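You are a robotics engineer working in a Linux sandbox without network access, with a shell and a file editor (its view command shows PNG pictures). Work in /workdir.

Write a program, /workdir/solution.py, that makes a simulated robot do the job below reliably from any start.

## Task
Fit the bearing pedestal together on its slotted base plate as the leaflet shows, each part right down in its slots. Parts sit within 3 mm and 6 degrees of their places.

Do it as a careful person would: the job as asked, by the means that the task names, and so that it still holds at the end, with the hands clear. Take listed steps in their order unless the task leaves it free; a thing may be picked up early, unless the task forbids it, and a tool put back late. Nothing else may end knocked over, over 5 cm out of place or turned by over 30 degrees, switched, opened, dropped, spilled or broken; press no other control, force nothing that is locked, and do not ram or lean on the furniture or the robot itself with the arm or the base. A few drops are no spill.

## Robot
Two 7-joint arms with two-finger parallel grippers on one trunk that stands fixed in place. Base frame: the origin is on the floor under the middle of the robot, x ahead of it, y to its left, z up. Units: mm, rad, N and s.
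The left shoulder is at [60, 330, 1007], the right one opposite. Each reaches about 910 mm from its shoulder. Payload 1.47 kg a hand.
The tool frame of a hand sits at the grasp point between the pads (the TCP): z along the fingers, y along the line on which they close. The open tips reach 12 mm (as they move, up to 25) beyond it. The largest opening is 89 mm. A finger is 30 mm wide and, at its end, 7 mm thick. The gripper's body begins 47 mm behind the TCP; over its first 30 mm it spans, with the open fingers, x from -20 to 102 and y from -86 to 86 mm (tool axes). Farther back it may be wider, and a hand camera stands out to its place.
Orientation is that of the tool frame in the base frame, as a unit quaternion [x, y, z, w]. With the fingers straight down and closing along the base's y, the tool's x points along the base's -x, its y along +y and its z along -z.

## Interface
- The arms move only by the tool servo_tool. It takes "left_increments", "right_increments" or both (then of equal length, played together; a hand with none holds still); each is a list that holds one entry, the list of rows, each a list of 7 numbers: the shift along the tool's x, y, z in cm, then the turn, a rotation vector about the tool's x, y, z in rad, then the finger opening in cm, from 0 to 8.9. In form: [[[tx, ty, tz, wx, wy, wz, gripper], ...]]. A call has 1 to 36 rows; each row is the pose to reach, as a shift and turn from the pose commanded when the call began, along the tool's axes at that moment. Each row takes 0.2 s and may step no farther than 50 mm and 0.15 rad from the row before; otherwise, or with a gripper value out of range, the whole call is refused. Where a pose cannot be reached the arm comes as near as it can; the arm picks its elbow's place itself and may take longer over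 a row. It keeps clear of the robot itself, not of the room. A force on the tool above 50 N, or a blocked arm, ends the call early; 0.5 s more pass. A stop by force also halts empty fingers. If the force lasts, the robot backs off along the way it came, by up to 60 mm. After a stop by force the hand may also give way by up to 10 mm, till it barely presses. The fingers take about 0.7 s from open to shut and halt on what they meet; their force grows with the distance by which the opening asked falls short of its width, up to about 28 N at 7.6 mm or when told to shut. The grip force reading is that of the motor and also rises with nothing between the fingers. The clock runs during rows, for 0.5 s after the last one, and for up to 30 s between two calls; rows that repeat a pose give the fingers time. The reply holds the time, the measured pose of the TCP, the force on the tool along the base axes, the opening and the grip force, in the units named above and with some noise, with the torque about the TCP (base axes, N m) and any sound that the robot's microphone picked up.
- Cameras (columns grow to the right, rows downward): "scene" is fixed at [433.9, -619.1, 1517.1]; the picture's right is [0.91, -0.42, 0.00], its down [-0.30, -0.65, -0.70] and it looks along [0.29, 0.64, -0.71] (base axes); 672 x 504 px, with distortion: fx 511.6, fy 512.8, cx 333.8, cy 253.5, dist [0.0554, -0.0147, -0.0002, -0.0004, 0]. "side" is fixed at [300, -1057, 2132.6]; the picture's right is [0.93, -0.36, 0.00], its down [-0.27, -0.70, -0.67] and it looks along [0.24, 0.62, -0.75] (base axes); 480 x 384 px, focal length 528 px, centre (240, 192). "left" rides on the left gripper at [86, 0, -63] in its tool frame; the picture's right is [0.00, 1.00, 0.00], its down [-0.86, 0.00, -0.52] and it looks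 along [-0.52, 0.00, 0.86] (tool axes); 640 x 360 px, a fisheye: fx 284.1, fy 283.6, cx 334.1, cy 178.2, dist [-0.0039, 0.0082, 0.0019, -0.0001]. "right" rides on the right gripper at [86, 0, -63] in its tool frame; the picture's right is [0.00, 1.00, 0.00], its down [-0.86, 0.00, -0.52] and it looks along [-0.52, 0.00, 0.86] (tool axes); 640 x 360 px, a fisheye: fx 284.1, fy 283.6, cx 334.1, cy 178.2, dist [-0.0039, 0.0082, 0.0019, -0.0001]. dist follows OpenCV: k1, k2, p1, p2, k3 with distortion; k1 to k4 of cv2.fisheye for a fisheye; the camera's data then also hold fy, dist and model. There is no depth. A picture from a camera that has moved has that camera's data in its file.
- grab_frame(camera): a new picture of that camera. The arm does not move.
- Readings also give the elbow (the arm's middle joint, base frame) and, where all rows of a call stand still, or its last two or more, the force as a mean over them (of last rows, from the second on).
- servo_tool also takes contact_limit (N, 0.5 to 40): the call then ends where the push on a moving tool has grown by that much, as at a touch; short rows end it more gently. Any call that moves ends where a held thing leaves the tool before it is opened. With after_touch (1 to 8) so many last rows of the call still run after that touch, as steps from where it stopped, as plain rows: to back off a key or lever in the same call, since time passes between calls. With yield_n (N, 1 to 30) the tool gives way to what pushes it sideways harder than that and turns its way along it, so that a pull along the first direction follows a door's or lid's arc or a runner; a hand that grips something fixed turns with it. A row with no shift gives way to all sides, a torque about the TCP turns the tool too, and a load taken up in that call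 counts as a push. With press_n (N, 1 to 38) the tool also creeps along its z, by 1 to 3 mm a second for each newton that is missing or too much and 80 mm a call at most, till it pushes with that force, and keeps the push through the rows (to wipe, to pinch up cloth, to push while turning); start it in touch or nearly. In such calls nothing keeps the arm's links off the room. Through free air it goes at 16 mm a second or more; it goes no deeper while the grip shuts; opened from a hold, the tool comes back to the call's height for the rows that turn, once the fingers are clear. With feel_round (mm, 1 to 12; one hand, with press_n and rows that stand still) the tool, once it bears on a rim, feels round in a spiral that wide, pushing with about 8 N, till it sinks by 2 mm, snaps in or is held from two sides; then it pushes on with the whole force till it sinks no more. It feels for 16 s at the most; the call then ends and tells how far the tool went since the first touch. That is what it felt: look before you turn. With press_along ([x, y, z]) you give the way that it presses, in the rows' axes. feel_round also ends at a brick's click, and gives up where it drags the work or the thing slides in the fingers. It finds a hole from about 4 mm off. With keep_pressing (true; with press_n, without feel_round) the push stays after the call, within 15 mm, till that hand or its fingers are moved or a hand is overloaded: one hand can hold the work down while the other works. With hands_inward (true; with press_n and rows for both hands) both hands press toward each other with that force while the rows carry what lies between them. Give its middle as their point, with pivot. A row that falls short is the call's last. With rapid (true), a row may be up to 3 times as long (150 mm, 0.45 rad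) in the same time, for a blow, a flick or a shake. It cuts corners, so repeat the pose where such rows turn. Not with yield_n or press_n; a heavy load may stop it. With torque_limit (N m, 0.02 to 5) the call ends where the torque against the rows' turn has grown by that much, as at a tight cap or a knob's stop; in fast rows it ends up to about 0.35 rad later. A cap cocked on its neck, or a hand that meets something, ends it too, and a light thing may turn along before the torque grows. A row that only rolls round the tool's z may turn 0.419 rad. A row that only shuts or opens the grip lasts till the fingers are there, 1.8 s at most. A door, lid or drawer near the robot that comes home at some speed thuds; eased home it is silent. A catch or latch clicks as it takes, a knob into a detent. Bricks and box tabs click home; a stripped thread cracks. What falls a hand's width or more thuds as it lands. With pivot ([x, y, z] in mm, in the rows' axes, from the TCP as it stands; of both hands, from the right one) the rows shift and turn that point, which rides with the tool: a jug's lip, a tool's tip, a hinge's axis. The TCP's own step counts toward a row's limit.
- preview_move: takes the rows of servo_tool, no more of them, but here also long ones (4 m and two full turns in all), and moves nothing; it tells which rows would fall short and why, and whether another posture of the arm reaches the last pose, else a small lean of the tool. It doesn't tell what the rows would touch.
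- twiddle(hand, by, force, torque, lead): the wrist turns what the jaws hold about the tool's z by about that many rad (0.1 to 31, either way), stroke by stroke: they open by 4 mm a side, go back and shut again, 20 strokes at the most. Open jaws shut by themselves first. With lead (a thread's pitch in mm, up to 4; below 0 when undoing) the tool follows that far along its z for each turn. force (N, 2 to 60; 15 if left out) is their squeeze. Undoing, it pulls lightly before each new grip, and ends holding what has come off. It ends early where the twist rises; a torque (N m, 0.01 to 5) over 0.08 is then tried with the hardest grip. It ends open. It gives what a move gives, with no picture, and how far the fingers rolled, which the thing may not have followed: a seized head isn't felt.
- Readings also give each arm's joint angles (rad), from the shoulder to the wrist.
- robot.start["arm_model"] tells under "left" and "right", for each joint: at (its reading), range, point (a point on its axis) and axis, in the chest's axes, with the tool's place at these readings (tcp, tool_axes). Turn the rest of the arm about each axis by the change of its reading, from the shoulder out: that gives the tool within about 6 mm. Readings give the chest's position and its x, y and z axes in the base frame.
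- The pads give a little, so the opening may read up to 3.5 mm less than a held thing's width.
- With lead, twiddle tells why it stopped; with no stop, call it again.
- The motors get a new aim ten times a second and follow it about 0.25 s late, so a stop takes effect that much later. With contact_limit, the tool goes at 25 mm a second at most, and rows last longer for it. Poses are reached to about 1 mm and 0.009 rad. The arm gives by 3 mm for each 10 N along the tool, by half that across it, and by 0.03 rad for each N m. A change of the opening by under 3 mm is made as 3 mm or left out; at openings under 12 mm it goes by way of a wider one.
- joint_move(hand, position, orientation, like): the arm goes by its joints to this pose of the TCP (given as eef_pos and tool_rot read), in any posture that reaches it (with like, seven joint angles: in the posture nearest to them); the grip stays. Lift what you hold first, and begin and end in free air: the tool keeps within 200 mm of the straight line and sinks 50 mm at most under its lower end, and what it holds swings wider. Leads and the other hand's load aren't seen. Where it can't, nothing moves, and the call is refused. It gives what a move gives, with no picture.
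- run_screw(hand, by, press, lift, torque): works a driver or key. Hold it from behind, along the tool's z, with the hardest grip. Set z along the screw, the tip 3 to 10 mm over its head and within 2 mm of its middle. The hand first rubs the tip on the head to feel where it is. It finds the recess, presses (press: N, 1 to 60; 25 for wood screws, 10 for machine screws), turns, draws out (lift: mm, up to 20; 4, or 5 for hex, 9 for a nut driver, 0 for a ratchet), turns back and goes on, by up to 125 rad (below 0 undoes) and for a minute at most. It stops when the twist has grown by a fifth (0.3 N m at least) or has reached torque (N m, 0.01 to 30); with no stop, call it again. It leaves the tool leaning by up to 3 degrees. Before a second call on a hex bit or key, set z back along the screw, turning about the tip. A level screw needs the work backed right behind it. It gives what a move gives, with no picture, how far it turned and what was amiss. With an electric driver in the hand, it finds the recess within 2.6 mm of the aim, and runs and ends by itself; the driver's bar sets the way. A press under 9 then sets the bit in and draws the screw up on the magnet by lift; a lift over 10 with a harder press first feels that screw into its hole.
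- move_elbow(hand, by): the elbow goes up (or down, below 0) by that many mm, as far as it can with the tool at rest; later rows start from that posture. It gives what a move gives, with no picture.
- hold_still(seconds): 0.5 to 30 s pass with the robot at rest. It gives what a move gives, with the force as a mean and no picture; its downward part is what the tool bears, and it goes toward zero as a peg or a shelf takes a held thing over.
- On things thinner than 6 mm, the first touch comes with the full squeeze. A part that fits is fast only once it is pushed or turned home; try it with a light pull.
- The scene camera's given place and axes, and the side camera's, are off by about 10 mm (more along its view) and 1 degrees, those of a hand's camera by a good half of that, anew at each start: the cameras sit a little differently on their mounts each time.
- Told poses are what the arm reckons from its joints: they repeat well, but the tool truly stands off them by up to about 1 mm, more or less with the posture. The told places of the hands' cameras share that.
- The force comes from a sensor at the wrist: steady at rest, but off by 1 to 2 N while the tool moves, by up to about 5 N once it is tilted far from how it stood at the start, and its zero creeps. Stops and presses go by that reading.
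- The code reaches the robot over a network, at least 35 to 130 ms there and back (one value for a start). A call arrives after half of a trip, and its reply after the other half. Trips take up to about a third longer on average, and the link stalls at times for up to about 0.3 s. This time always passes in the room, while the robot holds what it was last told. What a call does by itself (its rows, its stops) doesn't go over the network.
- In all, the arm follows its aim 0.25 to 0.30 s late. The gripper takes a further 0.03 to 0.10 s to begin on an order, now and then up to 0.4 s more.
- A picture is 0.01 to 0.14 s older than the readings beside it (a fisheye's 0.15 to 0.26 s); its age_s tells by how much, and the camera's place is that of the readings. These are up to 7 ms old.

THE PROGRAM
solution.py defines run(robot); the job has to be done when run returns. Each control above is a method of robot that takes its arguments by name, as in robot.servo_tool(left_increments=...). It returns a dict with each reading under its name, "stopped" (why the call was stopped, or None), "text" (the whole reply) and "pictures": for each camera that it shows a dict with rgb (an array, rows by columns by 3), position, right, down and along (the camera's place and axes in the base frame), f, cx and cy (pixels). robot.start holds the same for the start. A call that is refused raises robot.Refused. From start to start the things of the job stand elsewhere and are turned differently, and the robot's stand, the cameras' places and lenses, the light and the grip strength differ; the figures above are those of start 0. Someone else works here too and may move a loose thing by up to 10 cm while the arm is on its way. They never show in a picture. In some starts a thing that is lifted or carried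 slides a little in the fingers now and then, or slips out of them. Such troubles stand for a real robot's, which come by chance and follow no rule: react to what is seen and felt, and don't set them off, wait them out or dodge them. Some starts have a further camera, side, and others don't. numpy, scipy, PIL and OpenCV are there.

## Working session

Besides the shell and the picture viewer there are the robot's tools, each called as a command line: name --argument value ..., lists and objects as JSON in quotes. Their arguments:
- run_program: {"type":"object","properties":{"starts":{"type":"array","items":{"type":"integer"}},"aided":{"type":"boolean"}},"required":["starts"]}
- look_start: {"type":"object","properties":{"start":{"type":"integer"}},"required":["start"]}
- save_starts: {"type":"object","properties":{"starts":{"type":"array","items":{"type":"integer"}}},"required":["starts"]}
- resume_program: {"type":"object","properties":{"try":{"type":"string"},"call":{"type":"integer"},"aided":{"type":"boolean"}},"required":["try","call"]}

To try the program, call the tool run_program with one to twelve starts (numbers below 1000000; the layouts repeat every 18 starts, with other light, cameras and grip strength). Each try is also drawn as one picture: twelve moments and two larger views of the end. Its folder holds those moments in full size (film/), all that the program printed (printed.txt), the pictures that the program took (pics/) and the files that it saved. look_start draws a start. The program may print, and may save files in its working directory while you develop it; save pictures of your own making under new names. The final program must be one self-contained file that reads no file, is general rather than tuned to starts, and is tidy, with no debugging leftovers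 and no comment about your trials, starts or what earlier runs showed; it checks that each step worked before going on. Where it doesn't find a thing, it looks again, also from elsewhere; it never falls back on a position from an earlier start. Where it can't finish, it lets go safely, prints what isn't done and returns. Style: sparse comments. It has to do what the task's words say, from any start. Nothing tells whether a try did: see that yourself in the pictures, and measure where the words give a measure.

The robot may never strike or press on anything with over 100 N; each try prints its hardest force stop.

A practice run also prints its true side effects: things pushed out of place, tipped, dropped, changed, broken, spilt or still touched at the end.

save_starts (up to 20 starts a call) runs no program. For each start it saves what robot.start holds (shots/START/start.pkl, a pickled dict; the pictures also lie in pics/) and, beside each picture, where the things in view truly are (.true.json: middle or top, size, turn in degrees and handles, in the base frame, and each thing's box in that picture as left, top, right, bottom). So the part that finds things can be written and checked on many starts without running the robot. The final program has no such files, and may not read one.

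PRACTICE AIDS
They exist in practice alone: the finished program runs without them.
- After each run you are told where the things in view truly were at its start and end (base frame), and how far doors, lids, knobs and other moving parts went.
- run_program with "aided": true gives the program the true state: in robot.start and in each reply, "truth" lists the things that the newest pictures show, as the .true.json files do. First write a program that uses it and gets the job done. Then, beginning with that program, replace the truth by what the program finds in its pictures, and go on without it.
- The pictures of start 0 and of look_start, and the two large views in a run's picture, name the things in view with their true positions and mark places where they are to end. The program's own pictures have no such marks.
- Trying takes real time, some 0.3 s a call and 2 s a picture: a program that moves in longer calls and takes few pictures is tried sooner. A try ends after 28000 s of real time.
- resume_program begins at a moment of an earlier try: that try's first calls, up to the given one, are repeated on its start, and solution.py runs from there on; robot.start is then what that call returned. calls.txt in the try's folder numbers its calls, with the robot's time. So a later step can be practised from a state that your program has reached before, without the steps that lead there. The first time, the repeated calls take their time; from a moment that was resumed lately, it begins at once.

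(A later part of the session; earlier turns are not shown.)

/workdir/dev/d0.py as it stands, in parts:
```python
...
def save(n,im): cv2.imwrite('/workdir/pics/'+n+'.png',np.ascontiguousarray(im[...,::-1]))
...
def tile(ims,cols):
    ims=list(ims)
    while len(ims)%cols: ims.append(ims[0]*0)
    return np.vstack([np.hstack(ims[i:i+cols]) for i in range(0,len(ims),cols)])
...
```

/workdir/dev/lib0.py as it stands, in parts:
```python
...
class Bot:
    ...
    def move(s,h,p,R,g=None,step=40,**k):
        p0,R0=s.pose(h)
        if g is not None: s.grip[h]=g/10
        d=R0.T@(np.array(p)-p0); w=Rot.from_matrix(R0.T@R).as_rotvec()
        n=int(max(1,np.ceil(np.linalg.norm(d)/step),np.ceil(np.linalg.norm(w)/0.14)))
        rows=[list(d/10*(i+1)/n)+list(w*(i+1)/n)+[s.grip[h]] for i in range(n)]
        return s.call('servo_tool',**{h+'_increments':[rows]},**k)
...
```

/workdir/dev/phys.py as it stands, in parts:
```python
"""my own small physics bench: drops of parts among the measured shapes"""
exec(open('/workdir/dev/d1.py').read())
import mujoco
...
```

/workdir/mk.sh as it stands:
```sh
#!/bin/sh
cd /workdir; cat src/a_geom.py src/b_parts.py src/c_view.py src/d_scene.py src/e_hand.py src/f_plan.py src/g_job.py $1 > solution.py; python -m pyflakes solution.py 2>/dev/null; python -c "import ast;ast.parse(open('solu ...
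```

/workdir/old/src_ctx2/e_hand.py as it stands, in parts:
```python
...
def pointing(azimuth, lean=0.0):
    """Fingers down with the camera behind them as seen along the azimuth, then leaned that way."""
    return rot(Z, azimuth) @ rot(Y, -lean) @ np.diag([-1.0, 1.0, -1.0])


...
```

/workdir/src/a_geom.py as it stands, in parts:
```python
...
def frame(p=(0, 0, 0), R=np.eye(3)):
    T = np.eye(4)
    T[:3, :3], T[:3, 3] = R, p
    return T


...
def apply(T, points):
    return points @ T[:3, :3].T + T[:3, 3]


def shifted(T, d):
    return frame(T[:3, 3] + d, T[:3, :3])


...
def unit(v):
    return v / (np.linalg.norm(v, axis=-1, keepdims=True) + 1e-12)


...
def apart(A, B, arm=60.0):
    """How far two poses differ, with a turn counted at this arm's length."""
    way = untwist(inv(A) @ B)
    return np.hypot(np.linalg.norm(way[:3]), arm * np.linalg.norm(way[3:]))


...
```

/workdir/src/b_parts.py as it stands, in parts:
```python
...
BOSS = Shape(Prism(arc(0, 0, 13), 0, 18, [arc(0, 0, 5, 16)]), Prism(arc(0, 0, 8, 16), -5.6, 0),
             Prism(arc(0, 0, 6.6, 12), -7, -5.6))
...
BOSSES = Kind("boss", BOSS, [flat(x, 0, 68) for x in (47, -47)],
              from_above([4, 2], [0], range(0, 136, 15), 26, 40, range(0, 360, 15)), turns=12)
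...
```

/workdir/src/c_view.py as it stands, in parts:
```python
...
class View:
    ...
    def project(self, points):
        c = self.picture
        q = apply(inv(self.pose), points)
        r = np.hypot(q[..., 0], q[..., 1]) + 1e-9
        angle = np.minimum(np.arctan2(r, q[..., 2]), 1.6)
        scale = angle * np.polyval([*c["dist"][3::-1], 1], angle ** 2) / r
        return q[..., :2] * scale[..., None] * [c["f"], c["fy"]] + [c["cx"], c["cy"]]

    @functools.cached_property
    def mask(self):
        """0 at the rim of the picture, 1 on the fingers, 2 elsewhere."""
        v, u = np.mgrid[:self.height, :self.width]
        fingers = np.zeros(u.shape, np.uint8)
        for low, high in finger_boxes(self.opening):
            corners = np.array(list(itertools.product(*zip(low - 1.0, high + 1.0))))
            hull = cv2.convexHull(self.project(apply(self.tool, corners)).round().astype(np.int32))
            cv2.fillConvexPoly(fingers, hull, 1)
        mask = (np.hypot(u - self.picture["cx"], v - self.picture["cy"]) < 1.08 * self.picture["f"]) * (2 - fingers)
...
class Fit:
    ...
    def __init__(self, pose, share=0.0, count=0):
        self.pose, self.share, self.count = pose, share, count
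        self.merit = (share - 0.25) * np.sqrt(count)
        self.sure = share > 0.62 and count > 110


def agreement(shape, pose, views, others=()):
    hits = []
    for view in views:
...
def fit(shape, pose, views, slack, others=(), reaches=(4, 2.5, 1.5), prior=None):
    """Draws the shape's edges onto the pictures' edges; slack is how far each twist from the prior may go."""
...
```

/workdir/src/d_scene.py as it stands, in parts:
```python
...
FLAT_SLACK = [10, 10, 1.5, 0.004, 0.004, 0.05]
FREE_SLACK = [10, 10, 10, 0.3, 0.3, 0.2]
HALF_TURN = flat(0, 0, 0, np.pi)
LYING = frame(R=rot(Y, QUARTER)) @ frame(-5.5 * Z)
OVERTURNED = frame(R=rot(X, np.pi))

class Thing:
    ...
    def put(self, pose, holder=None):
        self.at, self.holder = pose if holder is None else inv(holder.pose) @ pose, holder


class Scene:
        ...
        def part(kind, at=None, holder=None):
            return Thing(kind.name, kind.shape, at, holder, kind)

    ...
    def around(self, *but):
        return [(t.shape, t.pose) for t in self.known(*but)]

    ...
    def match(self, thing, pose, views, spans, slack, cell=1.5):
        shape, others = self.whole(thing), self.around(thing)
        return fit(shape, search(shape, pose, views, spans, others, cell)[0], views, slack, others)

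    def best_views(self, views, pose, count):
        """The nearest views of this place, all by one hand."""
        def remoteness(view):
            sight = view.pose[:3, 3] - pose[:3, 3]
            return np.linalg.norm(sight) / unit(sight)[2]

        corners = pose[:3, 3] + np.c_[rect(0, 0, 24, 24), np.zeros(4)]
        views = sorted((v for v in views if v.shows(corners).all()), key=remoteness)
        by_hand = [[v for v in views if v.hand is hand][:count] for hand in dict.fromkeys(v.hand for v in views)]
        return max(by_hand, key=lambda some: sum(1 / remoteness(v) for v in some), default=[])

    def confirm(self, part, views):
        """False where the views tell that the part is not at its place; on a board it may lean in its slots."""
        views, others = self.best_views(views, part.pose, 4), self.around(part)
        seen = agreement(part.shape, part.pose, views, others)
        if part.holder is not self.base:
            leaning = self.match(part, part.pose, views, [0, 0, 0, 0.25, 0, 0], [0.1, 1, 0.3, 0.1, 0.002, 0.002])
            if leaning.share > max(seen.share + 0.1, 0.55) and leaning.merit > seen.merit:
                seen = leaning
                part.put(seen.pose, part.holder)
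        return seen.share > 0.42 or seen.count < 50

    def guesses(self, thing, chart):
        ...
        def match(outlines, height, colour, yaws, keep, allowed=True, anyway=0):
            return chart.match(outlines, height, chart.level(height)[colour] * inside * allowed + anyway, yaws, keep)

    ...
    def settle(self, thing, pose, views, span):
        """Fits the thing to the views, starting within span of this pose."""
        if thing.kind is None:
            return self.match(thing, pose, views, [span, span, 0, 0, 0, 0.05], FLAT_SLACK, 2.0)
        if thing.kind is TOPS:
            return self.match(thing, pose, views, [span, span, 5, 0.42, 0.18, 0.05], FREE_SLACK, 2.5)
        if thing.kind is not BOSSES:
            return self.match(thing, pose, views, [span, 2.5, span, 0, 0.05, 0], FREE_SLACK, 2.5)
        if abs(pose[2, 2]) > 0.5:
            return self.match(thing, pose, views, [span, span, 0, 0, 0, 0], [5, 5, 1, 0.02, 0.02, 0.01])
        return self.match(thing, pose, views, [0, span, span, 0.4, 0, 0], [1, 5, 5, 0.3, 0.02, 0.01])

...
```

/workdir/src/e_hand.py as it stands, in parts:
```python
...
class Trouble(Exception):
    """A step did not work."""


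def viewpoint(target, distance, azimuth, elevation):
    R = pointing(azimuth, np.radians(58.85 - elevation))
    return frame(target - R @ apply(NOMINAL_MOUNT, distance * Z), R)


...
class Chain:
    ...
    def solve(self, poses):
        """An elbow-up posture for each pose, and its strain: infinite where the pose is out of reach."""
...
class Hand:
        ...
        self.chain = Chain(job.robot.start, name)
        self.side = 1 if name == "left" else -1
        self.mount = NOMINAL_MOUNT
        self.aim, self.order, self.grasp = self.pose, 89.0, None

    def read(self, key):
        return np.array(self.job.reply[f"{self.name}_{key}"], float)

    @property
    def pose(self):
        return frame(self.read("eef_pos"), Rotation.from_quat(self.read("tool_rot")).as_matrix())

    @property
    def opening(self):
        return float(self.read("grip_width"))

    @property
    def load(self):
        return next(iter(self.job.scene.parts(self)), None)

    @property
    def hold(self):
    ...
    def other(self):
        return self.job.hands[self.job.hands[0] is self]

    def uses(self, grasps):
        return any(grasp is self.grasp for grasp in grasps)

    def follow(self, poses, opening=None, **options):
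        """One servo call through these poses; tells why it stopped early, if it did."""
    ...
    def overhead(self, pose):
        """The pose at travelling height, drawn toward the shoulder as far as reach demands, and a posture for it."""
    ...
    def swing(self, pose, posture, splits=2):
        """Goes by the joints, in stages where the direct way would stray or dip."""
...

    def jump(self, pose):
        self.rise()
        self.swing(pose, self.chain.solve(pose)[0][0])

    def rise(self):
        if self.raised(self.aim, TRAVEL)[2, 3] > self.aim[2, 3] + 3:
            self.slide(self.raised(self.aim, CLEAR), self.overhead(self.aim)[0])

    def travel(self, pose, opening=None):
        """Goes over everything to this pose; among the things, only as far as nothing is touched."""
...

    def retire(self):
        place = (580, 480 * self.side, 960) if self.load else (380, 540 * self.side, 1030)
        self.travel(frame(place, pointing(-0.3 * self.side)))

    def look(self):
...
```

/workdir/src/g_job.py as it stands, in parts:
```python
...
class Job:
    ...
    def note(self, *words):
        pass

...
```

```bash
cd /workdir; for k in 1 4; do echo == $k; grep -v "^      " runs/023_start$k/log.txt | grep -n "" | awk -F: 'f||/TROUBLE/{f=1; print}' | cut -c1-230 | head -48; done
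```

```text
== 1
40:[100] TROUBLE a top plate slipped out of the fingers
41:[129] seek top plate 8
42:[129] candidates ->  | 0.75 1172 [565. 277. 756.]  | 0.75 1171 [565. 277. 756.]  | 0.74 1167 [565. 277. 756.]  | 0.35 998 [561. 184. 750.]
43:[129] seek -> [565.2 277.1 760.4] yaw 89.1 up [ 4.  -1.3] None
44:[129] review -> 
45:[129] park top plate
46:[129] take_hold left top plate [565.2 277.1 760.4] yaw 89.1 up [ 4.  -1.3] grasp [ 0.  0. 14.] [ 0.  0. -1.] 58 0.00 goal [520. 620. 748.] yaw -120.0 up [0. 0.]
47:[135]     locate top plate 0.81 341 [0.57 0.4  0.21 1.03 0.04 0.04]
48:[138] take_hold -> True 58.10 [-0.11  0.2   0.6  -0.22 -0.18  0.03] [-0.1  0.3 -0.3]
49:[145]     held 0.81 291 [-0.19  0.29 -0.55 -0.19  0.12  0.14] 0.81 289 [-0.19  0.28 -0.67 -0.16  0.18  0.12]
50:[148]     parked [ 0.13 -0.21  0.05]
51:[150] take_hold left web [716.2 445.6 756.9] yaw -95.8 up [-0.1 -0. ] grasp [ 0.    0.   53.89] [ 0.  0. -1.] 5 0.00 goal [615. 169. 747.] yaw 84.3 up [-0.1 -0. ]
52:[155]     locate large board 0.82 792 [-0.73 -0.59  0.99  0.1  -0.2  -0.  ]
53:[158] take_hold -> True 4.90 [ 0.03 -0.06 -0.24 -0.01 -0.17  0.19] [ 0.1 -0.6 -0.4]
54:[160] seat left web [  0. -19.   0.] yaw -0.0 up [-0.  0.]
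55:[164]     held 0.74 86 [-0.05  0.56  0.22  0.08 -0.33  0.17] 0.09 76 [-12.08   0.12 -11.95  -0.1   18.37   0.05]
56:[164]     locate base plate 0.84 405 [ 0.21 -0.32  0.31 -0.01  0.03 -0.11]
57:[168]     held 0.79 85 [-0.02  0.03  0.16 -0.03 -0.43  0.13] 0.80 93 [-0.35  0.11 -2.85  0.12 -3.43 -0.02]
58:[168]     locate base plate 0.82 323 [ 0.01 -0.03  0.74  0.    0.01  0.01]
59:[170]     touch [-0.43 -0.29 -0.01] [-0.1  0.4 -3.6]
60:[172]     pressed True [-0.32 -0.48 -0.41] [-0.5 -0.1 -2.7]
61:[176]     locate base plate 0.85 542 [-0.04  0.23 -0.41  0.06  0.01 -0.07]
62:[176] drag base plate [-65. -65.   0.] [596.2 171.1 747.7] yaw 84.2 up [-0.1  0. ]
63:[176] take_hold left web [615.1 169.2 747.7] yaw 84.2 up [-0.1  0. ] grasp [ 0.    0.   35.89] [ 0.  0. -1.] 5 0.00 goal [550.1 104.2 747.7] yaw 84.2 up [-0.1  0. ]
64:[180]     locate base plate 0.82 544 [-0.   -0.04 -0.04  0.05 -0.02  0.02]
65:[183] take_hold -> True 5.10 [ 0.45  0.09  0.01  0.14 -0.05 -0.03] [-0.9  0.  -0.1]
66:[186]     dragged [6.8 6.5 1.4] [ 0.18 -0.19 -0.1 ] [6.07 5.56 2.91]
67:[193]     locate base plate 0.84 530 [ 1.57 -0.46  0.26 -0.05  0.05 -0.36]
68:[193] drag -> [532.5 107.9 747.9] yaw 84.2 up [-0. -0.]
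69:[193] take_hold left web [666.  451.4 757.9] yaw -95.8 up [0.1 0.1] grasp [ 0.    0.   53.89] [ 0.  0. -1.] 5 0.00 goal [513.6 109.8 747.9] yaw -95.8 up [0. 0.]
70:[198]     locate large board 0.82 556 [ 0.62 -0.13 -0.14  0.07 -0.02 -0.11]
71:[201] take_hold -> True 4.90 [-0.3  -0.02  0.16 -0.23  0.    0.05] [ 0.1  0.  -0.2]
72:[203] seat left web [ 0. 19. -0.] yaw 180.0 up [-0.  0.]
73:[207]     held 0.69 90 [-0.02  0.29  0.03 -0.11 -0.18  0.2 ] 0.68 101 [-0.92  0.35 -3.43  0.07 -4.94 -0.01]
74:[207]     locate base plate 0.72 616 [-0.21  0.03 -0.52 -0.02  0.01  0.  ]
75:[210]     held 0.77 90 [ 0.28  0.03 -0.13 -0.35  0.01  0.  ] 0.74 96 [-0.09  0.01 -3.17 -0.02 -3.05 -0.08]
76:[210]     locate base plate 0.66 366 [ 0.24 -0.24  0.58  0.04  0.01  0.05]
77:[212]     touch [-0.07  0.51  0.01] [ 0.5 -0.3 -4.5]
78:[214]     pressed True [ 0.05  0.77 -0.29] [ 0.   0.3 -2.2]
79:[218]     locate base plate 0.77 697 [-0.05  0.23 -0.23 -0.05  0.03 -0.05]
80:[218] take_hold right gusset [ 723.8 -226.9  757. ] yaw -1.2 up [-0.2  0.1] grasp [ 2.    0.   37.89] [ 0.  0. -1.] 5 0.17 goal [569.9  79.9 747.8] yaw -5.8 up [ 0.1 -0.1]
81:[225]     locate small board 0.84 814 [-0.24  0.01  0.34  0.1  -0.   -0.22]
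82:[228] take_hold -> True 4.90 [-0.35 -0.28  0.05 -0.05  0.16 -0.25] [-0.1 -0.3  0.1]
83:[230] seat right gusset [-24. -40.   0.] yaw -90.0 up [0. 0.]
84:[234]     held 0.76 33 [-0.1   0.05 -0.1  -0.07 -0.02  0.  ] 0.80 35 [ 1.82  0.01  0.17 -0.08 -4.99 -0.02]
85:[234]     locate base plate 0.74 914 [ 1.17  0.38  0.39  0.02 -0.06  0.63]
86:[238]     held 0.97 33 [ 0.   -0.03  0.02  0.11  0.    0.01] 0.97 37 [ 2.94  0.06 -3.    0.06 -2.61  0.02]
87:[238]     locate base plate 0.75 488 [-0.1  -0.06  0.08  0.01 -0.05 -0.01]
== 4
86:[212] TROUBLE a web does not go into its place
87:[228] review -> 
88:[228] examine left
89:[238]     held 0.32 536 [ 0.61  0.04  0.05 -0.36  0.65 -0.23] 0.69 536 [-0.53  0.47  7.09 -0.16  0.62 -0.06]
90:[240] seat left web [ -0. -19.   0.] yaw 180.0 up [-0.  0.]
91:[240]     split [ 609.9   94.9 1006.8] yaw 129.9 up [-15.4 -23.4] 23.05 854.03 727.48
92:[245]     held 0.49 140 [ 0.45 -0.17  0.1   0.29 -0.22 -0.03] 0.64 143 [ 2.76  0.11 -8.91  0.28 -2.18 -0.02]
93:[245]     locate base plate 0.73 656 [-1.42  1.75  0.37  0.09  0.1   0.09]
94:[248]     held 0.58 143 [ 0.01  0.03  0.18  0.11 -0.29 -0.05] 0.58 149 [ 0.1   0.06 -1.58  0.07 -1.6   0.01]
95:[248]     locate base plate 0.73 647 [ 0.43 -0.26  0.24  0.05  0.07  0.03]
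96:[253]     held 0.61 140 [0.07 0.09 0.19 0.47 0.07 0.02] 0.58 154 [ 1.29 -0.23 -4.5   0.15 -4.44 -0.07]
97:[253]     locate base plate 0.83 424 [-0.64 -0.12 -0.05  0.02  0.    0.05]
98:[255]     touch [ 0.41 -0.18 10.08] [ 1.6 -0.3 -1.1]
99:[256]     felt [ 0.03 -0.47 10.  ] None
100:[258]     pressed True [ 0.02 -0.25 10.  ] [ 1.  -0.6 -1.8]
101:[262]     held 0.55 141 [-0.26  0.09 -0.02 -0.21 -0.21  0.04] 0.57 148 [ 0.12  0.14 -1.6  -0.19 -1.69  0.01]
102:[262]     locate base plate 0.79 421 [ 0.32  0.13  0.06 -0.   -0.02 -0.01]
103:[264]     touch [0.9  0.15 9.76] [ 1.  -1.7 -2.4]
104:[265]     felt [ 1.   -0.54  9.66] None
105:[267]     pressed True [1.07 0.17 9.46] [ 1.2 -0.3 -1.7]
106:[268] TROUBLE a web does not go into its place
107:[284] review -> 
108:[284] examine left
109:[294]     held 0.22 545 [ 0.15 -0.36 -0.34 -0.65 -0.31 -0.28] 0.63 509 [-2.92  0.54 13.17  0.03  1.46  0.01]
110:[296] seat left web [  0. -19.   0.] yaw 180.0 up [ 0. -0.]
111:[297]     split [ 639.2   94.5 1018.3] yaw 125.4 up [-21.6 -20.1] 60.77 848.98 765.05
112:[302]     held 0.46 136 [ 0.3  -0.13  0.04  0.34  0.1   0.05] 0.54 135 [  1.48  -0.08 -11.95   0.06   0.49   0.13]
113:[302]     locate base plate 0.73 656 [-1.58  1.94  0.3   0.07  0.05  0.05]
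114:[306]     held 0.45 136 [ 0.47 -0.23  0.03  0.26  0.17 -0.01] 0.58 134 [  1.5    0.02 -11.87   0.14   0.56   0.09]
115:[306]     locate base plate 0.83 453 [ 0.06 -0.31  0.01  0.05 -0.03  0.07]
116:[308]     touch [0.53 0.6  6.75] [ 1.  -0.5 -3.8]
117:[309]     felt [1.   1.89 1.04] None
118:[311]     pressed True [0.8  1.49 1.05] [ 0.7 -1.3 -2.1]
119:[315]     locate base plate 0.76 747 [ 0.11  0.04 -0.02  0.06  0.03 -0.1 ]
120:[315] take_hold right gusset [ 643.8 -360.8  756.4] yaw -2.3 up [-0.1  0.1] grasp [ 2.    0.   37.89] [ 0.  0. -1.] 5 0.17 goal [575.2  46.7 747.6] yaw 178.1 up [0.  0.1]
121:[322]     locate small board 0.87 807 [ 0.31 -0.59  0.67  0.17 -0.04 -0.21]
122:[325] take_hold -> True 4.80 [-0.06  0.51 -0.26 -0.03  0.32  0.13] [-0.2 -0.1  0. ]
123:[327] seat right gusset [24. 40.  0.] yaw 90.0 up [0. 0.]
124:[331]     held 0.62 34 [-0.07  0.14 -0.02 -0.14 -0.04  0.01] 0.68 38 [-7.39 -0.02 10.6   0.04  7.83  0.  ]
125:[331]     locate base plate 0.75 921 [ 1.52 -1.05 -0.14  0.02 -0.13 -0.  ]
126:[335]     held 0.64 36 [ 0.05  0.16  0.09 -0.08 -0.02  0.02] 0.79 29 [-8.66 -0.15 12.2   0.09 10.48 -0.02]
127:[335]     locate base plate 0.72 500 [ 0.24  0.04  0.66 -0.01 -0.04  0.02]
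128:[341]     held 0.74 38 [ 0.03 -0.08  0.04  0.11  0.01  0.  ] 0.78 36 [ 5.86 -0.   -4.56  0.   -6.22  0.01]
129:[341]     locate base plate 0.79 595 [ 0.03 -0.12 -0.17 -0.06 -0.02  0.04]
130:[343]     touch [-0.33 -0.32 -0.76] [-0.3  0.   0.3]
131:[345]     pressed True [-0.91 -0.74 -0.56] [ 0.1 -0.1  0.5]
132:[349]     locate base plate 0.75 850 [ 0.03 -0.14 -0.33  0.02 -0.02 -0.01]
133:[349] take_hold right gusset [ 645.5 -301.2  757.3] yaw -2.5 up [0.1 0.1] grasp [ 2.    0.   37.89] [ 0.  0. -1.] 5 0.17 goal [654.9  -2.1 747.6] yaw -1.8 up [0.  0.1]
```

```bash
cd /workdir; for r in runs/023_start*; do echo $r; cat $r/printed.txt | cut -c1-150 | uniq -c | head -20; tail -1 $r/log.txt | cut -c1-200; done
```

```text
runs/023_start0
      1 the large board is not where it was; looking again
      2 a gusset can't be lined up with its place; looking again
      1 a gusset does not go into its place; looking again
      2 a gusset can't be lined up with its place; looking again
[794] real 2464.07 cpu 81.56 MB 357
runs/023_start1
      1 a top plate slipped out of the fingers; looking again
      1 a gusset does not go into its place; looking again
      1 a gusset slipped out of the fingers; looking again
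      1 joint_move was refused: it found no way there; nothing moved; looking again
      1 a gusset slipped out of the fingers; looking again
      1 the boss is not where it was; looking again
[774] real 2221.66 cpu 142.55 MB 481
runs/023_start12
      2 the left hand met something; looking again
      1 a web slipped out of the fingers; looking again
      1 Not finished: the work makes no headway. Still to fit: web, gusset, rib, lug, top plate, boss.
[3590] real 13482.24 cpu 2187.32 MB 636
runs/023_start2
      1 a top plate slipped out of the fingers; looking again
      1 a web does not go into its place; looking again
      1 a gusset does not go into its place; looking again
      1 a rib does not go into its place; looking again
      5 a lug does not go into its place; looking again
      2 a top plate slipped out of the fingers; looking again
[1132] real 4159.24 cpu 128.23 MB 387
runs/023_start3
      1 a boss slipped out of the fingers; looking again
      1 a web does not go into its place; looking again
      1 a web slipped out of the fingers; looking again
      2 a gusset does not go into its place; looking again
      1 the right hand met something; looking again
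      1 a gusset slipped out of the fingers; looking again
      1 a gusset does not go into its place; looking again
      1 Not finished: a gusset can't be lined up with its place. Still to fit: gusset, rib, lug, top plate, boss.
[706] real 2660.87 cpu 136.38 MB 495
runs/023_start4
      2 a web does not go into its place; looking again
      1 a rib can't be lined up with its place; looking again
      6 joint_move was refused: it found no way there; nothing moved; looking again
      1 Not finished: joint_move was refused: it found no way there; nothing moved. Still to fit: rib, lug, top plate, boss.
[655] real 2235.45 cpu 110.57 MB 392
runs/023_start5
      1 a gusset does not go into its place; looking again
      1 a gusset slipped out of the fingers; looking again
      1 the fingers did not get a gusset; looking again
      5 the gusset is not where it was; looking again
      1 Not finished: a gusset was not found. Still to fit: gusset, rib, lug, top plate, boss.
[814] real 2835.37 cpu 530.01 MB 566
runs/023_start9
      1 a gusset can't be lined up with its place; looking again
      6 joint_move was refused: it found no way there; nothing moved; looking again
      1 Not finished: joint_move was refused: it found no way there; nothing moved. Still to fit: gusset, rib, lug, top plate, boss.
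[522] real 1629.63 cpu 120.62 MB 630
```

```bash
cd /workdir; for k in 4 9 1; do echo == $k; grep -v "^      " runs/023_start$k/log.txt | grep -B9 -m1 -A8 "refused" | cut -c1-230; done; grep -n "refus" runs/023_start4/calls.txt | head -3; sed -n 440,470p runs/023_start4/calls.txt | cut -c1-200
```

```text
== 4
[444]     held 0.50 137 [-0.14  0.56  0.06  0.04 -0.13  0.13] 0.59 127 [  8.92   0.18  11.99   0.13 -12.26   0.01]
[444]     locate base plate 0.76 1201 [-0.42  0.25 -0.2  -0.06 -0.03  0.04]
[447]     held 0.67 138 [-0.41  0.59 -0.05 -0.05 -0.3   0.14] 0.80 126 [ 4.58  0.29 12.07  0.2  -7.98  0.04]
[447]     locate base plate 0.79 1060 [ 0.26 -0.01  0.1   0.06 -0.05  0.03]
[447] TROUBLE a rib can't be lined up with its place
[464] review -> 
[464] examine right
[474]     held 0.29 428 [-0.12  0.29 -0.05  0.3   0.    0.13] 0.74 459 [-4.86  0.24  4.06  0.37  8.5   0.16]
[476] hand_over left [16.92 -0.   -3.58] [-0.5   0.    0.87] 5.00
[477] TROUBLE joint_move was refused: it found no way there; nothing moved
[492] review -> 
[492] examine right
[502]     held 0.76 451 [-0.53  0.13 -0.29 -0.04  0.07  0.03] 0.76 451 [-0.53  0.13 -0.29 -0.04  0.07  0.03]
[504] hand_over left [16.92 -0.   -3.58] [-0.5   0.    0.87] 5.00
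[505] TROUBLE joint_move was refused: it found no way there; nothing moved
[520] review -> 
[520] examine right
[530]     held 0.76 452 [ 0.21  0.03  0.13  0.07  0.14 -0.03] 0.76 452 [ 0.21  0.03  0.13  0.07  0.14 -0.03]
== 9
[325]     held 1.00 19 [-0.09  0.04 -0.04 -0.05 -0.1   0.  ] 0.81 32 [ 10.48   0.11 -12.    -0.11  -4.88   0.01]
[325]     locate base plate 0.78 1006 [-0.25 -0.04  0.09 -0.05 -0.02 -0.02]
[328]     held 0.74 19 [ 0.12 -0.04  0.08  0.03  0.06 -0.  ] 0.88 25 [ 10.68  -0.08  -5.87   0.04 -14.52  -0.  ]
[328]     locate base plate 0.77 540 [ 0.32  0.09  0.18 -0.02  0.01  0.08]
[328] TROUBLE a gusset can't be lined up with its place
[344] review -> 
[344] examine right
[353]     held 0.32 116 [ 0.03  0.17  0.08 -0.15  0.01  0.01] 0.75 108 [-8.01  0.16  7.29 -0.11 14.34  0.03]
[355] seat right gusset [24. 40. -0.] yaw 90.0 up [-0.  0.]
[356] TROUBLE joint_move was refused: it found no way there; nothing moved
[370] review -> 
[370] examine right
[379]     held 0.75 110 [-0.07 -0.03  0.6   0.05  0.29 -0.  ] 0.71 110 [-0.07 -0.01  0.81  0.05  0.31 -0.01]
[381] seat right gusset [24. 40.  0.] yaw 90.0 up [-0.  0.]
[382] TROUBLE joint_move was refused: it found no way there; nothing moved
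[396] review -> 
[396] examine right
[405]     held 0.72 110 [ 0.1  -0.01 -0.23 -0.01  0.28  0.  ] 0.72 110 [ 0.1  -0.01 -0.23 -0.01  0.28  0.  ]
== 1
[336] candidates ->  | 0.71 295 [ 711. -406.  762.]  | 0.60 362 [ 718. -405.  752.]  | 0.62 317 [ 714. -410.  763.]  | 0.56 365 [ 718. -413.  752.]
[352] candidates ->  | 0.71 315 [ 710. -406.  761.]  | 0.75 195 [ 997. -434.  833.]  | 0.73 173 [1008. -439.  826.]  | 0.52 363 [ 717. -402.  752.]
[352] look_closer -> gusset [ 730.4 -397.6  757.5] yaw -176.4 up [57.3 -0.1]
[352] seek -> [ 730.4 -397.6  757.5] yaw -176.4 up [57.3 -0.1] None
[352] review -> 
[352] take_hold right gusset [ 730.4 -397.6  757.5] yaw -176.4 up [57.3 -0.1] grasp [20.89  0.    2.14] [-1.  0.  0.] 5.00 3.07 goal [ 730.4 -397.6  757.5] yaw -176.4 up [57.3 -0.1]
[357]     locate gusset 0.80 99 [-4.27  0.59  3.92  0.43  0.66 -1.5 ]
[360] take_hold -> True 4.90 [0.16 0.12 0.12 0.23 0.2  0.02] [ 0.1 -0.5  0.5]
[362] hand_over left [ 2.    0.   45.89] [ 0.  0. -1.] 5
[363] TROUBLE joint_move was refused: it found no way there; nothing moved
[377] review -> 
[377] hand_over left [ 2.    0.   45.89] [ 0.  0. -1.] 5
[386]     held 0.62 72 [ 0.03  0.42 -0.06 -0.13 -0.03 -0.05] 0.55 93 [ 11.97   0.46  12.11  -0.09 -19.36  -0.09]
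[395]     held 0.58 151 [-0.25 -0.23  0.21  0.14 -0.24  0.05] 0.55 117 [ 1.33 -0.14  4.76  0.04  4.34  0.04]
[397] hand_over -> 4.90 [-0.1 -0.6  0.2]
[397] seat left gusset [ 24. -40.   0.] yaw -90.0 up [ 0. -0.]
[399]   !! joint_move stopped (left hand): the held thing left the tool; the commanded pose is now the measured one ['heard: thud']
[399] TROUBLE a gusset slipped out of the fingers
440 842.1 s servo_tool
441 843.3 s joint_move
442 844.5 s servo_tool
443 845.6 s hold_still
444 845.7 s grab_frame
445 848.5 s servo_tool
446 849.6 s hold_still
447 849.7 s grab_frame
448 851.9 s servo_tool
449 855.0 s joint_move
450 856.1 s servo_tool
451 857.9 s joint_move
452 859.7 s servo_tool
453 861.0 s hold_still
454 861.0 s grab_frame
455 868.2 s joint_move
456 869.7 s servo_tool
457 870.8 s hold_still
458 870.9 s grab_frame
459 872.6 s joint_move
460 873.7 s hold_still
461 873.8 s grab_frame
462 877.8 s joint_move
463 878.9 s hold_still
464 879.0 s grab_frame
465 884.7 s joint_move
466 886.0 s servo_tool
467 887.9 s joint_move
468 890.6 s joint_move
469 892.5 s servo_tool
470 895.1 s servo_tool
```

```bash
cd /workdir; cp -r src old/src_ctx5; python - <<'EOF'
import re
def sub(path, old, new, count=1):
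    s=open(path).read(); assert s.count(old)>=1, (path, old); assert count!=1 or s.count(old)==1, (path, old, s.count(old)); open(path,'w').write(s.replace(old,new))
E='src/e_hand.py'
sub(E,'''    """A step did not work."""

''','''    """A step did not work."""


class Refusal(Trouble):
    """The robot found no way to make a move."""

''')
sub(E,'''    def jump(self, pose):
        self.rise()
        self.swing(pose, self.chain.solve(pose)[0][0])
''','''    def jump(self, pose, posture):
        self.rise()
        try:
            self.swing(pose, posture)
        except Refusal:
            self.swing(*self.overhead(self.home))
            self.swing(pose, posture)
''')
sub(E,'''            self.rise()
            self.swing(*self.overhead(pose))
''','''            self.jump(*self.overhead(pose))
''')
sub(E,'''    def retire(self):
        place = (580, 480 * self.side, 960) if self.load else (380, 540 * self.side, 1030)
        self.travel(frame(place, pointing(-0.3 * self.side)))
''','''    def retire(self):
        self.travel(self.home)
''')
sub(E,'''    def uses(self, grasps):''','''    @property
    def home(self):
        place = (580, 480 * self.side, 960) if self.load else (380, 540 * self.side, 1030)
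        return frame(place, pointing(-0.3 * self.side))

    def uses(self, grasps):''')
sub(E,'''    @property
    def bulk(self):''','''    def caught(self):
        """Whether the plate in the fingers, lifted off what bears it, is held from both sides."""
        start, across, forces = shifted(self.pose, 1.5 * Z), self.aim[:3, 1], []
        for way in (3.5, -3.5):
            self.follow([start, shifted(start, way / 2 * across)] + [shifted(start, way * across)] * 4)
            forces.append(self.read("wrist_force") @ across)
        self.follow([start] * 3)
        self.job.note("caught", np.array(forces), self.read("wrist_force") @ across)
        rest = self.read("wrist_force") @ across
        return forces[1] - forces[0] > 4 and forces[0] + 0.7 < rest < forces[1] - 0.7

    @property
    def bulk(self):''')
D='src/d_scene.py'
sub(D,'''        by_hand = [[v for v in views if v.hand is hand][:count] for hand in dict.fromkeys(v.hand for v in views)]
        return max(by_hand, key=lambda some: sum(1 / remoteness(v) for v in some), default=[])
''','''        by_hand = [[v for v in views if v.hand is hand] for hand in dict.fromkeys(v.hand for v in views)]
        return max(by_hand, key=lambda some: sum(1 / remoteness(v) for v in some[:3]), default=[])[:count]
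''')
sub(D,'''        """False where the views tell that the part is not at its place; on a board it may lean in its slots."""
        views, others = self.best_views(views, part.pose, 4), self.around(part)
        seen = agreement(part.shape, part.pose, views, others)
        if part.holder is not self.base:
            leaning = self.match(part, part.pose, views, [0, 0, 0, 0.25, 0, 0], [0.1, 1, 0.3, 0.1, 0.002, 0.002])
            if leaning.share > max(seen.share + 0.1, 0.55) and leaning.merit > seen.merit:
                seen = leaning
                part.put(seen.pose, part.holder)
        return seen.share > 0.42 or seen.count < 50
''','''        """Whether the views show the part in its slots: on a board it may lean, on the base plate it must be right down."""
        seen = fit(part.shape, part.pose, views, SLOT_SLACK, self.around(part), reaches=(1.5,))
        if part.holder is not self.base:
            leaning = self.match(part, part.pose, views, [0, 0, 0, 0.25, 0, 0], [0.1, 1, 0.3, 0.1, 0.002, 0.002])
            if leaning.beats(seen):
                seen = leaning
                part.put(seen.pose, part.holder)
        elif len(views) > 1:
            proud = self.match(part, shifted(part.pose, 4.5 * Z), views, [0, 0, 4.5, 0.1, 0.1, 0], FREE_SLACK)
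            if proud.beats(seen) and proud.count > 50 and apart(proud.pose, part.pose, 30) > 2.5:
                part.put(proud.pose)
                return False
        return seen.share > 0.42 or seen.count < 50
''')
sub(D,'''FREE_SLACK = [10, 10, 10, 0.3, 0.3, 0.2]
''','''FREE_SLACK = [10, 10, 10, 0.3, 0.3, 0.2]
SLOT_SLACK = [0.1, 0.1, 0.05, 0.003, 0.001, 0.003]
EDGE_ON_SLACK = [0.05, 0.5, 0.05, 0.01, 0.001, 0.005]
''')
sub(D,'''        if thing.kind is not BOSSES:
            return self.match(thing, pose, views, [span, 2.5, span, 0, 0.05, 0], FREE_SLACK, 2.5)
''','''        if thing.kind is not BOSSES and all(view.sees_edge_on(thing.shape, pose) for view in views):
            return self.match(thing, pose, views, [0, 3, 0, 0, 0, 0], EDGE_ON_SLACK)
        if thing.kind is not BOSSES:
            return self.match(thing, pose, views, [span, 2.5, span, 0, 0.05, 0], FREE_SLACK, 2.5)
''')
C='src/c_view.py'
sub(C,'''    @functools.cached_property
    def outlines(self):''','''    def sees_edge_on(self, shape, pose):
        normal = (pose @ shape.prisms[0].place)[:3, 2]
        return shape is not BOSS and abs(unit(self.pose[:3, 3] - apply(pose, shape.middle)) @ normal) < 0.2

    @functools.cached_property
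    def outlines(self):''')
sub(C,'''        self.sure = share > 0.62 and count > 110
''','''        self.sure = share > 0.62 and count > 110

    def beats(self, other):
        return self.share > max(other.share + 0.1, 0.53) and self.merit > other.merit
''')
EOF
cat runs/023_start5/log.txt | grep -v "^      " | sed -n '/gusset slipped/,$p' | cut -c1-220 | head -70
```

```text
[255] TROUBLE a gusset slipped out of the fingers
[284] seek gusset 8
[284] candidates ->  | 0.85 107 [ 735. -676.  884.]  | 0.61 227 [ 520. -649.  816.]  | 0.56 223 [ 532. -643.  854.]  | 0.72 92 [ 737. -678.  888.]
[296] candidates ->  | 0.64 109 [ 469. -644.  789.]  | 0.53 201 [ 462. -652.  772.]  | 0.53 183 [ 463. -638.  774.]  | 0.54 147 [ 467. -643.  779.]
[296] look_closer -> gusset [ 475.2 -624.8  796.4] yaw -48.9 up [36.3 35.9]
[296] seek -> [ 475.2 -624.8  796.4] yaw -48.9 up [36.3 35.9] None
[296] seek gusset 8
[296] candidates ->  | 0.83 129 [ 723. -663.  874.]  | 0.78 124 [ 739. -680.  884.]  | 0.79 72 [ 725. -665.  881.]  | 0.55 205 [ 522. -645.  820.]
[308] candidates ->  | 0.63 237 [ 623. -374.  808.]  | 0.54 200 [ 643. -382.  823.]  | 0.50 268 [ 652. -343.  795.]  | 0.50 245 [ 650. -359.  808.]
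[308] look_closer -> gusset [ 632.7 -356.8  798.4] yaw 176.8 up [-25.9 -41.6]
[308] seek -> [ 632.7 -356.8  798.4] yaw 176.8 up [-25.9 -41.6] None
[308] review -> 
[308] take_hold right gusset [ 475.2 -624.8  796.4] yaw -48.9 up [36.3 35.9] grasp [ -0.77  -0.   -14.89] [0. 0. 1.] 5.00 3.43 goal [ 475.2 -624.8  796.4] yaw -48.9 up [36.3 35.9]
[313]     locate gusset 0.58 89 [-4.45 -1.41  5.95  0.79  3.53  1.73]
[313] take_hold -> False 16.30 [-55.79  -1.83  41.64   0.77   3.41   1.67] [-0.1  0.7 -1.5]
[313] take_hold right gusset [ 471.9 -627.   790. ] yaw -46.4 up [38.9 34.4] grasp [ -0.77  -0.   -14.89] [0. 0. 1.] 5.00 3.43 goal [ 471.9 -627.   790. ] yaw -46.4 up [38.9 34.4]
[316]     locate gusset 0.57 91 [-4.26  0.87 -3.03  0.34 -2.    0.93]
[321] TROUBLE the fingers did not get a gusset
[351] seek gusset 8
[351] candidates ->
[351] seek -> None None
[351] seek gusset 8
[351] candidates ->
[351] seek -> None None
[357]     split [ 702.5 -299.3  935.3] yaw -4.8 up [ 3.3 -0.1] 30.85 896.50 839.45
[371]     split [701.9 299.4 935.2] yaw 4.6 up [ 3.2 -0. ] 30.61 896.50 840.50
[378] seek gusset 16
[378] candidates ->  | 0.37 251 [ 754. -669.  876.]
[391] candidates ->  | 0.60 96 [ 457. -653.  773.]  | 0.42 242 [ 615. -373.  807.]  | 0.42 222 [ 619. -394.  819.]  | 0.38 227 [ 596. -383.  808.]
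[391] look_closer -> gusset [ 453.8 -632.1  769.8] yaw 3.7 up [44.1 36.5]
[391] seek -> [ 453.8 -632.1  769.8] yaw 3.7 up [44.1 36.5] None
[391] seek gusset 16
[391] candidates ->  | 0.37 251 [ 754. -669.  876.]
[403] candidates ->  | 0.56 206 [ 656. -348.  800.]  | 0.62 138 [ 646. -334.  783.]  | 0.56 190 [ 647. -356.  799.]  | 0.52 212 [ 643. -335.  785.]
[403] look_closer -> gusset [ 637.  -359.2  801.2] yaw -44.5 up [ 37.8 -42.2]
[403] seek -> [ 637.  -359.2  801.2] yaw -44.5 up [ 37.8 -42.2] None
[403] review -> 
[403] take_hold right gusset [ 453.8 -632.1  769.8] yaw 3.7 up [44.1 36.5] grasp [14.85 -0.   -9.36] [-0.87  0.    0.5 ] 5.00 3.15 goal [ 453.8 -632.1  769.8] yaw 3.7 up [44.1 36.5]
[408]     locate gusset 0.65 99 [-5.21 -2.77 -5.64  0.04 -6.06  2.36]
[408] take_hold -> False 15.60 [-39.31  -2.57  53.77   1.99  -5.94   0.95] [ 0.5  0.5 -1.3]
[408] take_hold right gusset [ 452.5 -626.7  763.8] yaw -6.1 up [45.6 34.6] grasp [14.85 -0.   -9.36] [-0.87  0.    0.5 ] 5.00 3.15 goal [ 452.5 -626.7  763.8] yaw -6.1 up [45.6 34.6]
[411]     locate gusset 0.60 91 [-4.35  0.86  5.66  0.05 -4.5   1.13]
[411] take_hold -> False 15.60 [-24.02   0.27  62.41   1.14  -4.78   0.56] [ 0.5  0.5 -0.7]
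[411] take_hold right gusset [ 448.9 -632.1  760.6] yaw -13.7 up [45.9 33.7] grasp [19.7  -0.   -3.91] [-0.97  0.    0.26] 5.00 3.11 goal [ 448.9 -632.1  760.6] yaw -13.7 up [45.9 33.7]
[417]     locate gusset 0.45 62 [-4.64  0.03  2.95 -0.09 -3.59  1.28]
[417] TROUBLE the gusset is not where it was
[447] seek gusset 8
[447] candidates ->  | 0.82 92 [ 739. -679.  877.]  | 0.66 122 [ 738. -675.  883.]  | 0.55 105 [ 729. -667.  889.]
[459] candidates ->  | 0.52 206 [ 464. -642.  773.]  | 0.49 231 [ 461. -655.  770.]  | 0.49 213 [ 471. -626.  788.]  | 0.57 89 [ 457. -653.  776.]
[459] look_closer -> gusset [ 449.6 -643.   755.9] yaw -82.3 up [  8.8 -37. ]
[459] seek -> [ 449.6 -643.   755.9] yaw -82.3 up [  8.8 -37. ] None
[459] seek gusset 8
[459] candidates ->  | 0.82 92 [ 739. -679.  877.]  | 0.66 122 [ 738. -675.  883.]  | 0.55 105 [ 729. -667.  889.]
[471] candidates ->  | 0.53 203 [ 649. -342.  790.]  | 0.51 233 [ 651. -355.  806.]  | 0.52 203 [ 645. -351.  794.]  | 0.51 211 [ 638. -337.  782.]
[471] look_closer -> gusset [ 630.5 -353.3  793.3] yaw -39.3 up [ 36.  -42.3]
[471] seek -> [ 630.5 -353.3  793.3] yaw -39.3 up [ 36.  -42.3] None
[471] review -> 
[471] take_hold right gusset [ 449.6 -643.   755.9] yaw -82.3 up [  8.8 -37. ] grasp [ 2.    0.   37.89] [ 0.  0. -1.] 5 0.17 goal [566.4 -70.1 747.5] yaw -97.5 up [-0.   0.1]
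[476]     locate gusset 0.64 109 [ 2.92 -1.6  -1.67  0.5   4.1  -0.32]
[476] take_hold -> False 19.60 [-6.73  1.96 62.33  0.47 -4.25  0.47] [ 0.7  0.9 -0.9]
[476] take_hold right gusset [ 447.7 -646.2  756.2] yaw -85.2 up [  5.9 -36.6] grasp [ 2.    0.   37.89] [ 0.  0. -1.] 5 0.17 goal [566.4 -70.1 747.5] yaw -97.5 up [-0.   0.1]
[479]     locate gusset 0.43 69 [-1.08 -0.13 -4.21  0.98  5.27 -0.58]
[479] TROUBLE the gusset is not where it was
[509] seek gusset 8
[509] candidates ->  | 0.71 96 [ 730. -668.  883.]  | 0.61 89 [ 728. -666.  883.]  | 0.52 110 [ 729. -667.  896.]  | 0.49 113 [ 730. -667.  897.]
[521] candidates ->  | 0.62 234 [ 460. -627.  781.]  | 0.59 169 [ 469. -646.  785.]  | 0.67 107 [ 477. -641.  796.]  | 0.59 152 [ 466. -632.  781.]
[521] look_closer -> gusset [ 453.3 -645.8  772. ] yaw 123.9 up [-34.9  33.9]
[521] seek -> [ 453.3 -645.8  772. ] yaw 123.9 up [-34.9  33.9] None
[521] seek gusset 8
[521] candidates ->  | 0.71 96 [ 730. -668.  883.]  | 0.61 89 [ 728. -666.  883.]  | 0.52 110 [ 729. -667.  896.]  | 0.49 113 [ 730. -667.  897.]
```

```bash
cd /workdir; cat > dev/t14.py <<'EOF'
exec(open('/workdir/dev/d1.py').read())
j,V=replay('023_start5')
A=[v for v in V if 255<v.n<=308]; print([(v.n,v.name) for v in A])
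save('a',tile([np.asarray(v.picture['rgb']) for v in A[:9]],3)); save('b',tile([np.asarray(v.picture['rgb']) for v in A[8:]],3))
print(A[0].outline)
EOF
python dev/t14.py
```

```text
[(259, 'left'), (263, 'left'), (266, 'left'), (269, 'left'), (274, 'right'), (278, 'right'), (281, 'right'), (284, 'right'), (287, 'right'), (290, 'right'), (293, 'right'), (296, 'right'), (299, 'right'), (302, 'right'), (305, 'right'), (308, 'right')]
[[1097.5  582.5]
 [1055.   585. ]
 [ 962.5  590. ]
 [ 795.   592.5]
 [ 455.   592.5]
 [ 442.5  590. ]
 [ 440.   580. ]
 [ 437.5  522.5]
 [ 437.5 -537.5]
 [ 440.  -687.5]
 [ 487.5 -692.5]
 [1050.  -692.5]
 [1075.  -690. ]
 [1082.5 -687.5]
 [1097.5 -632.5]]
```

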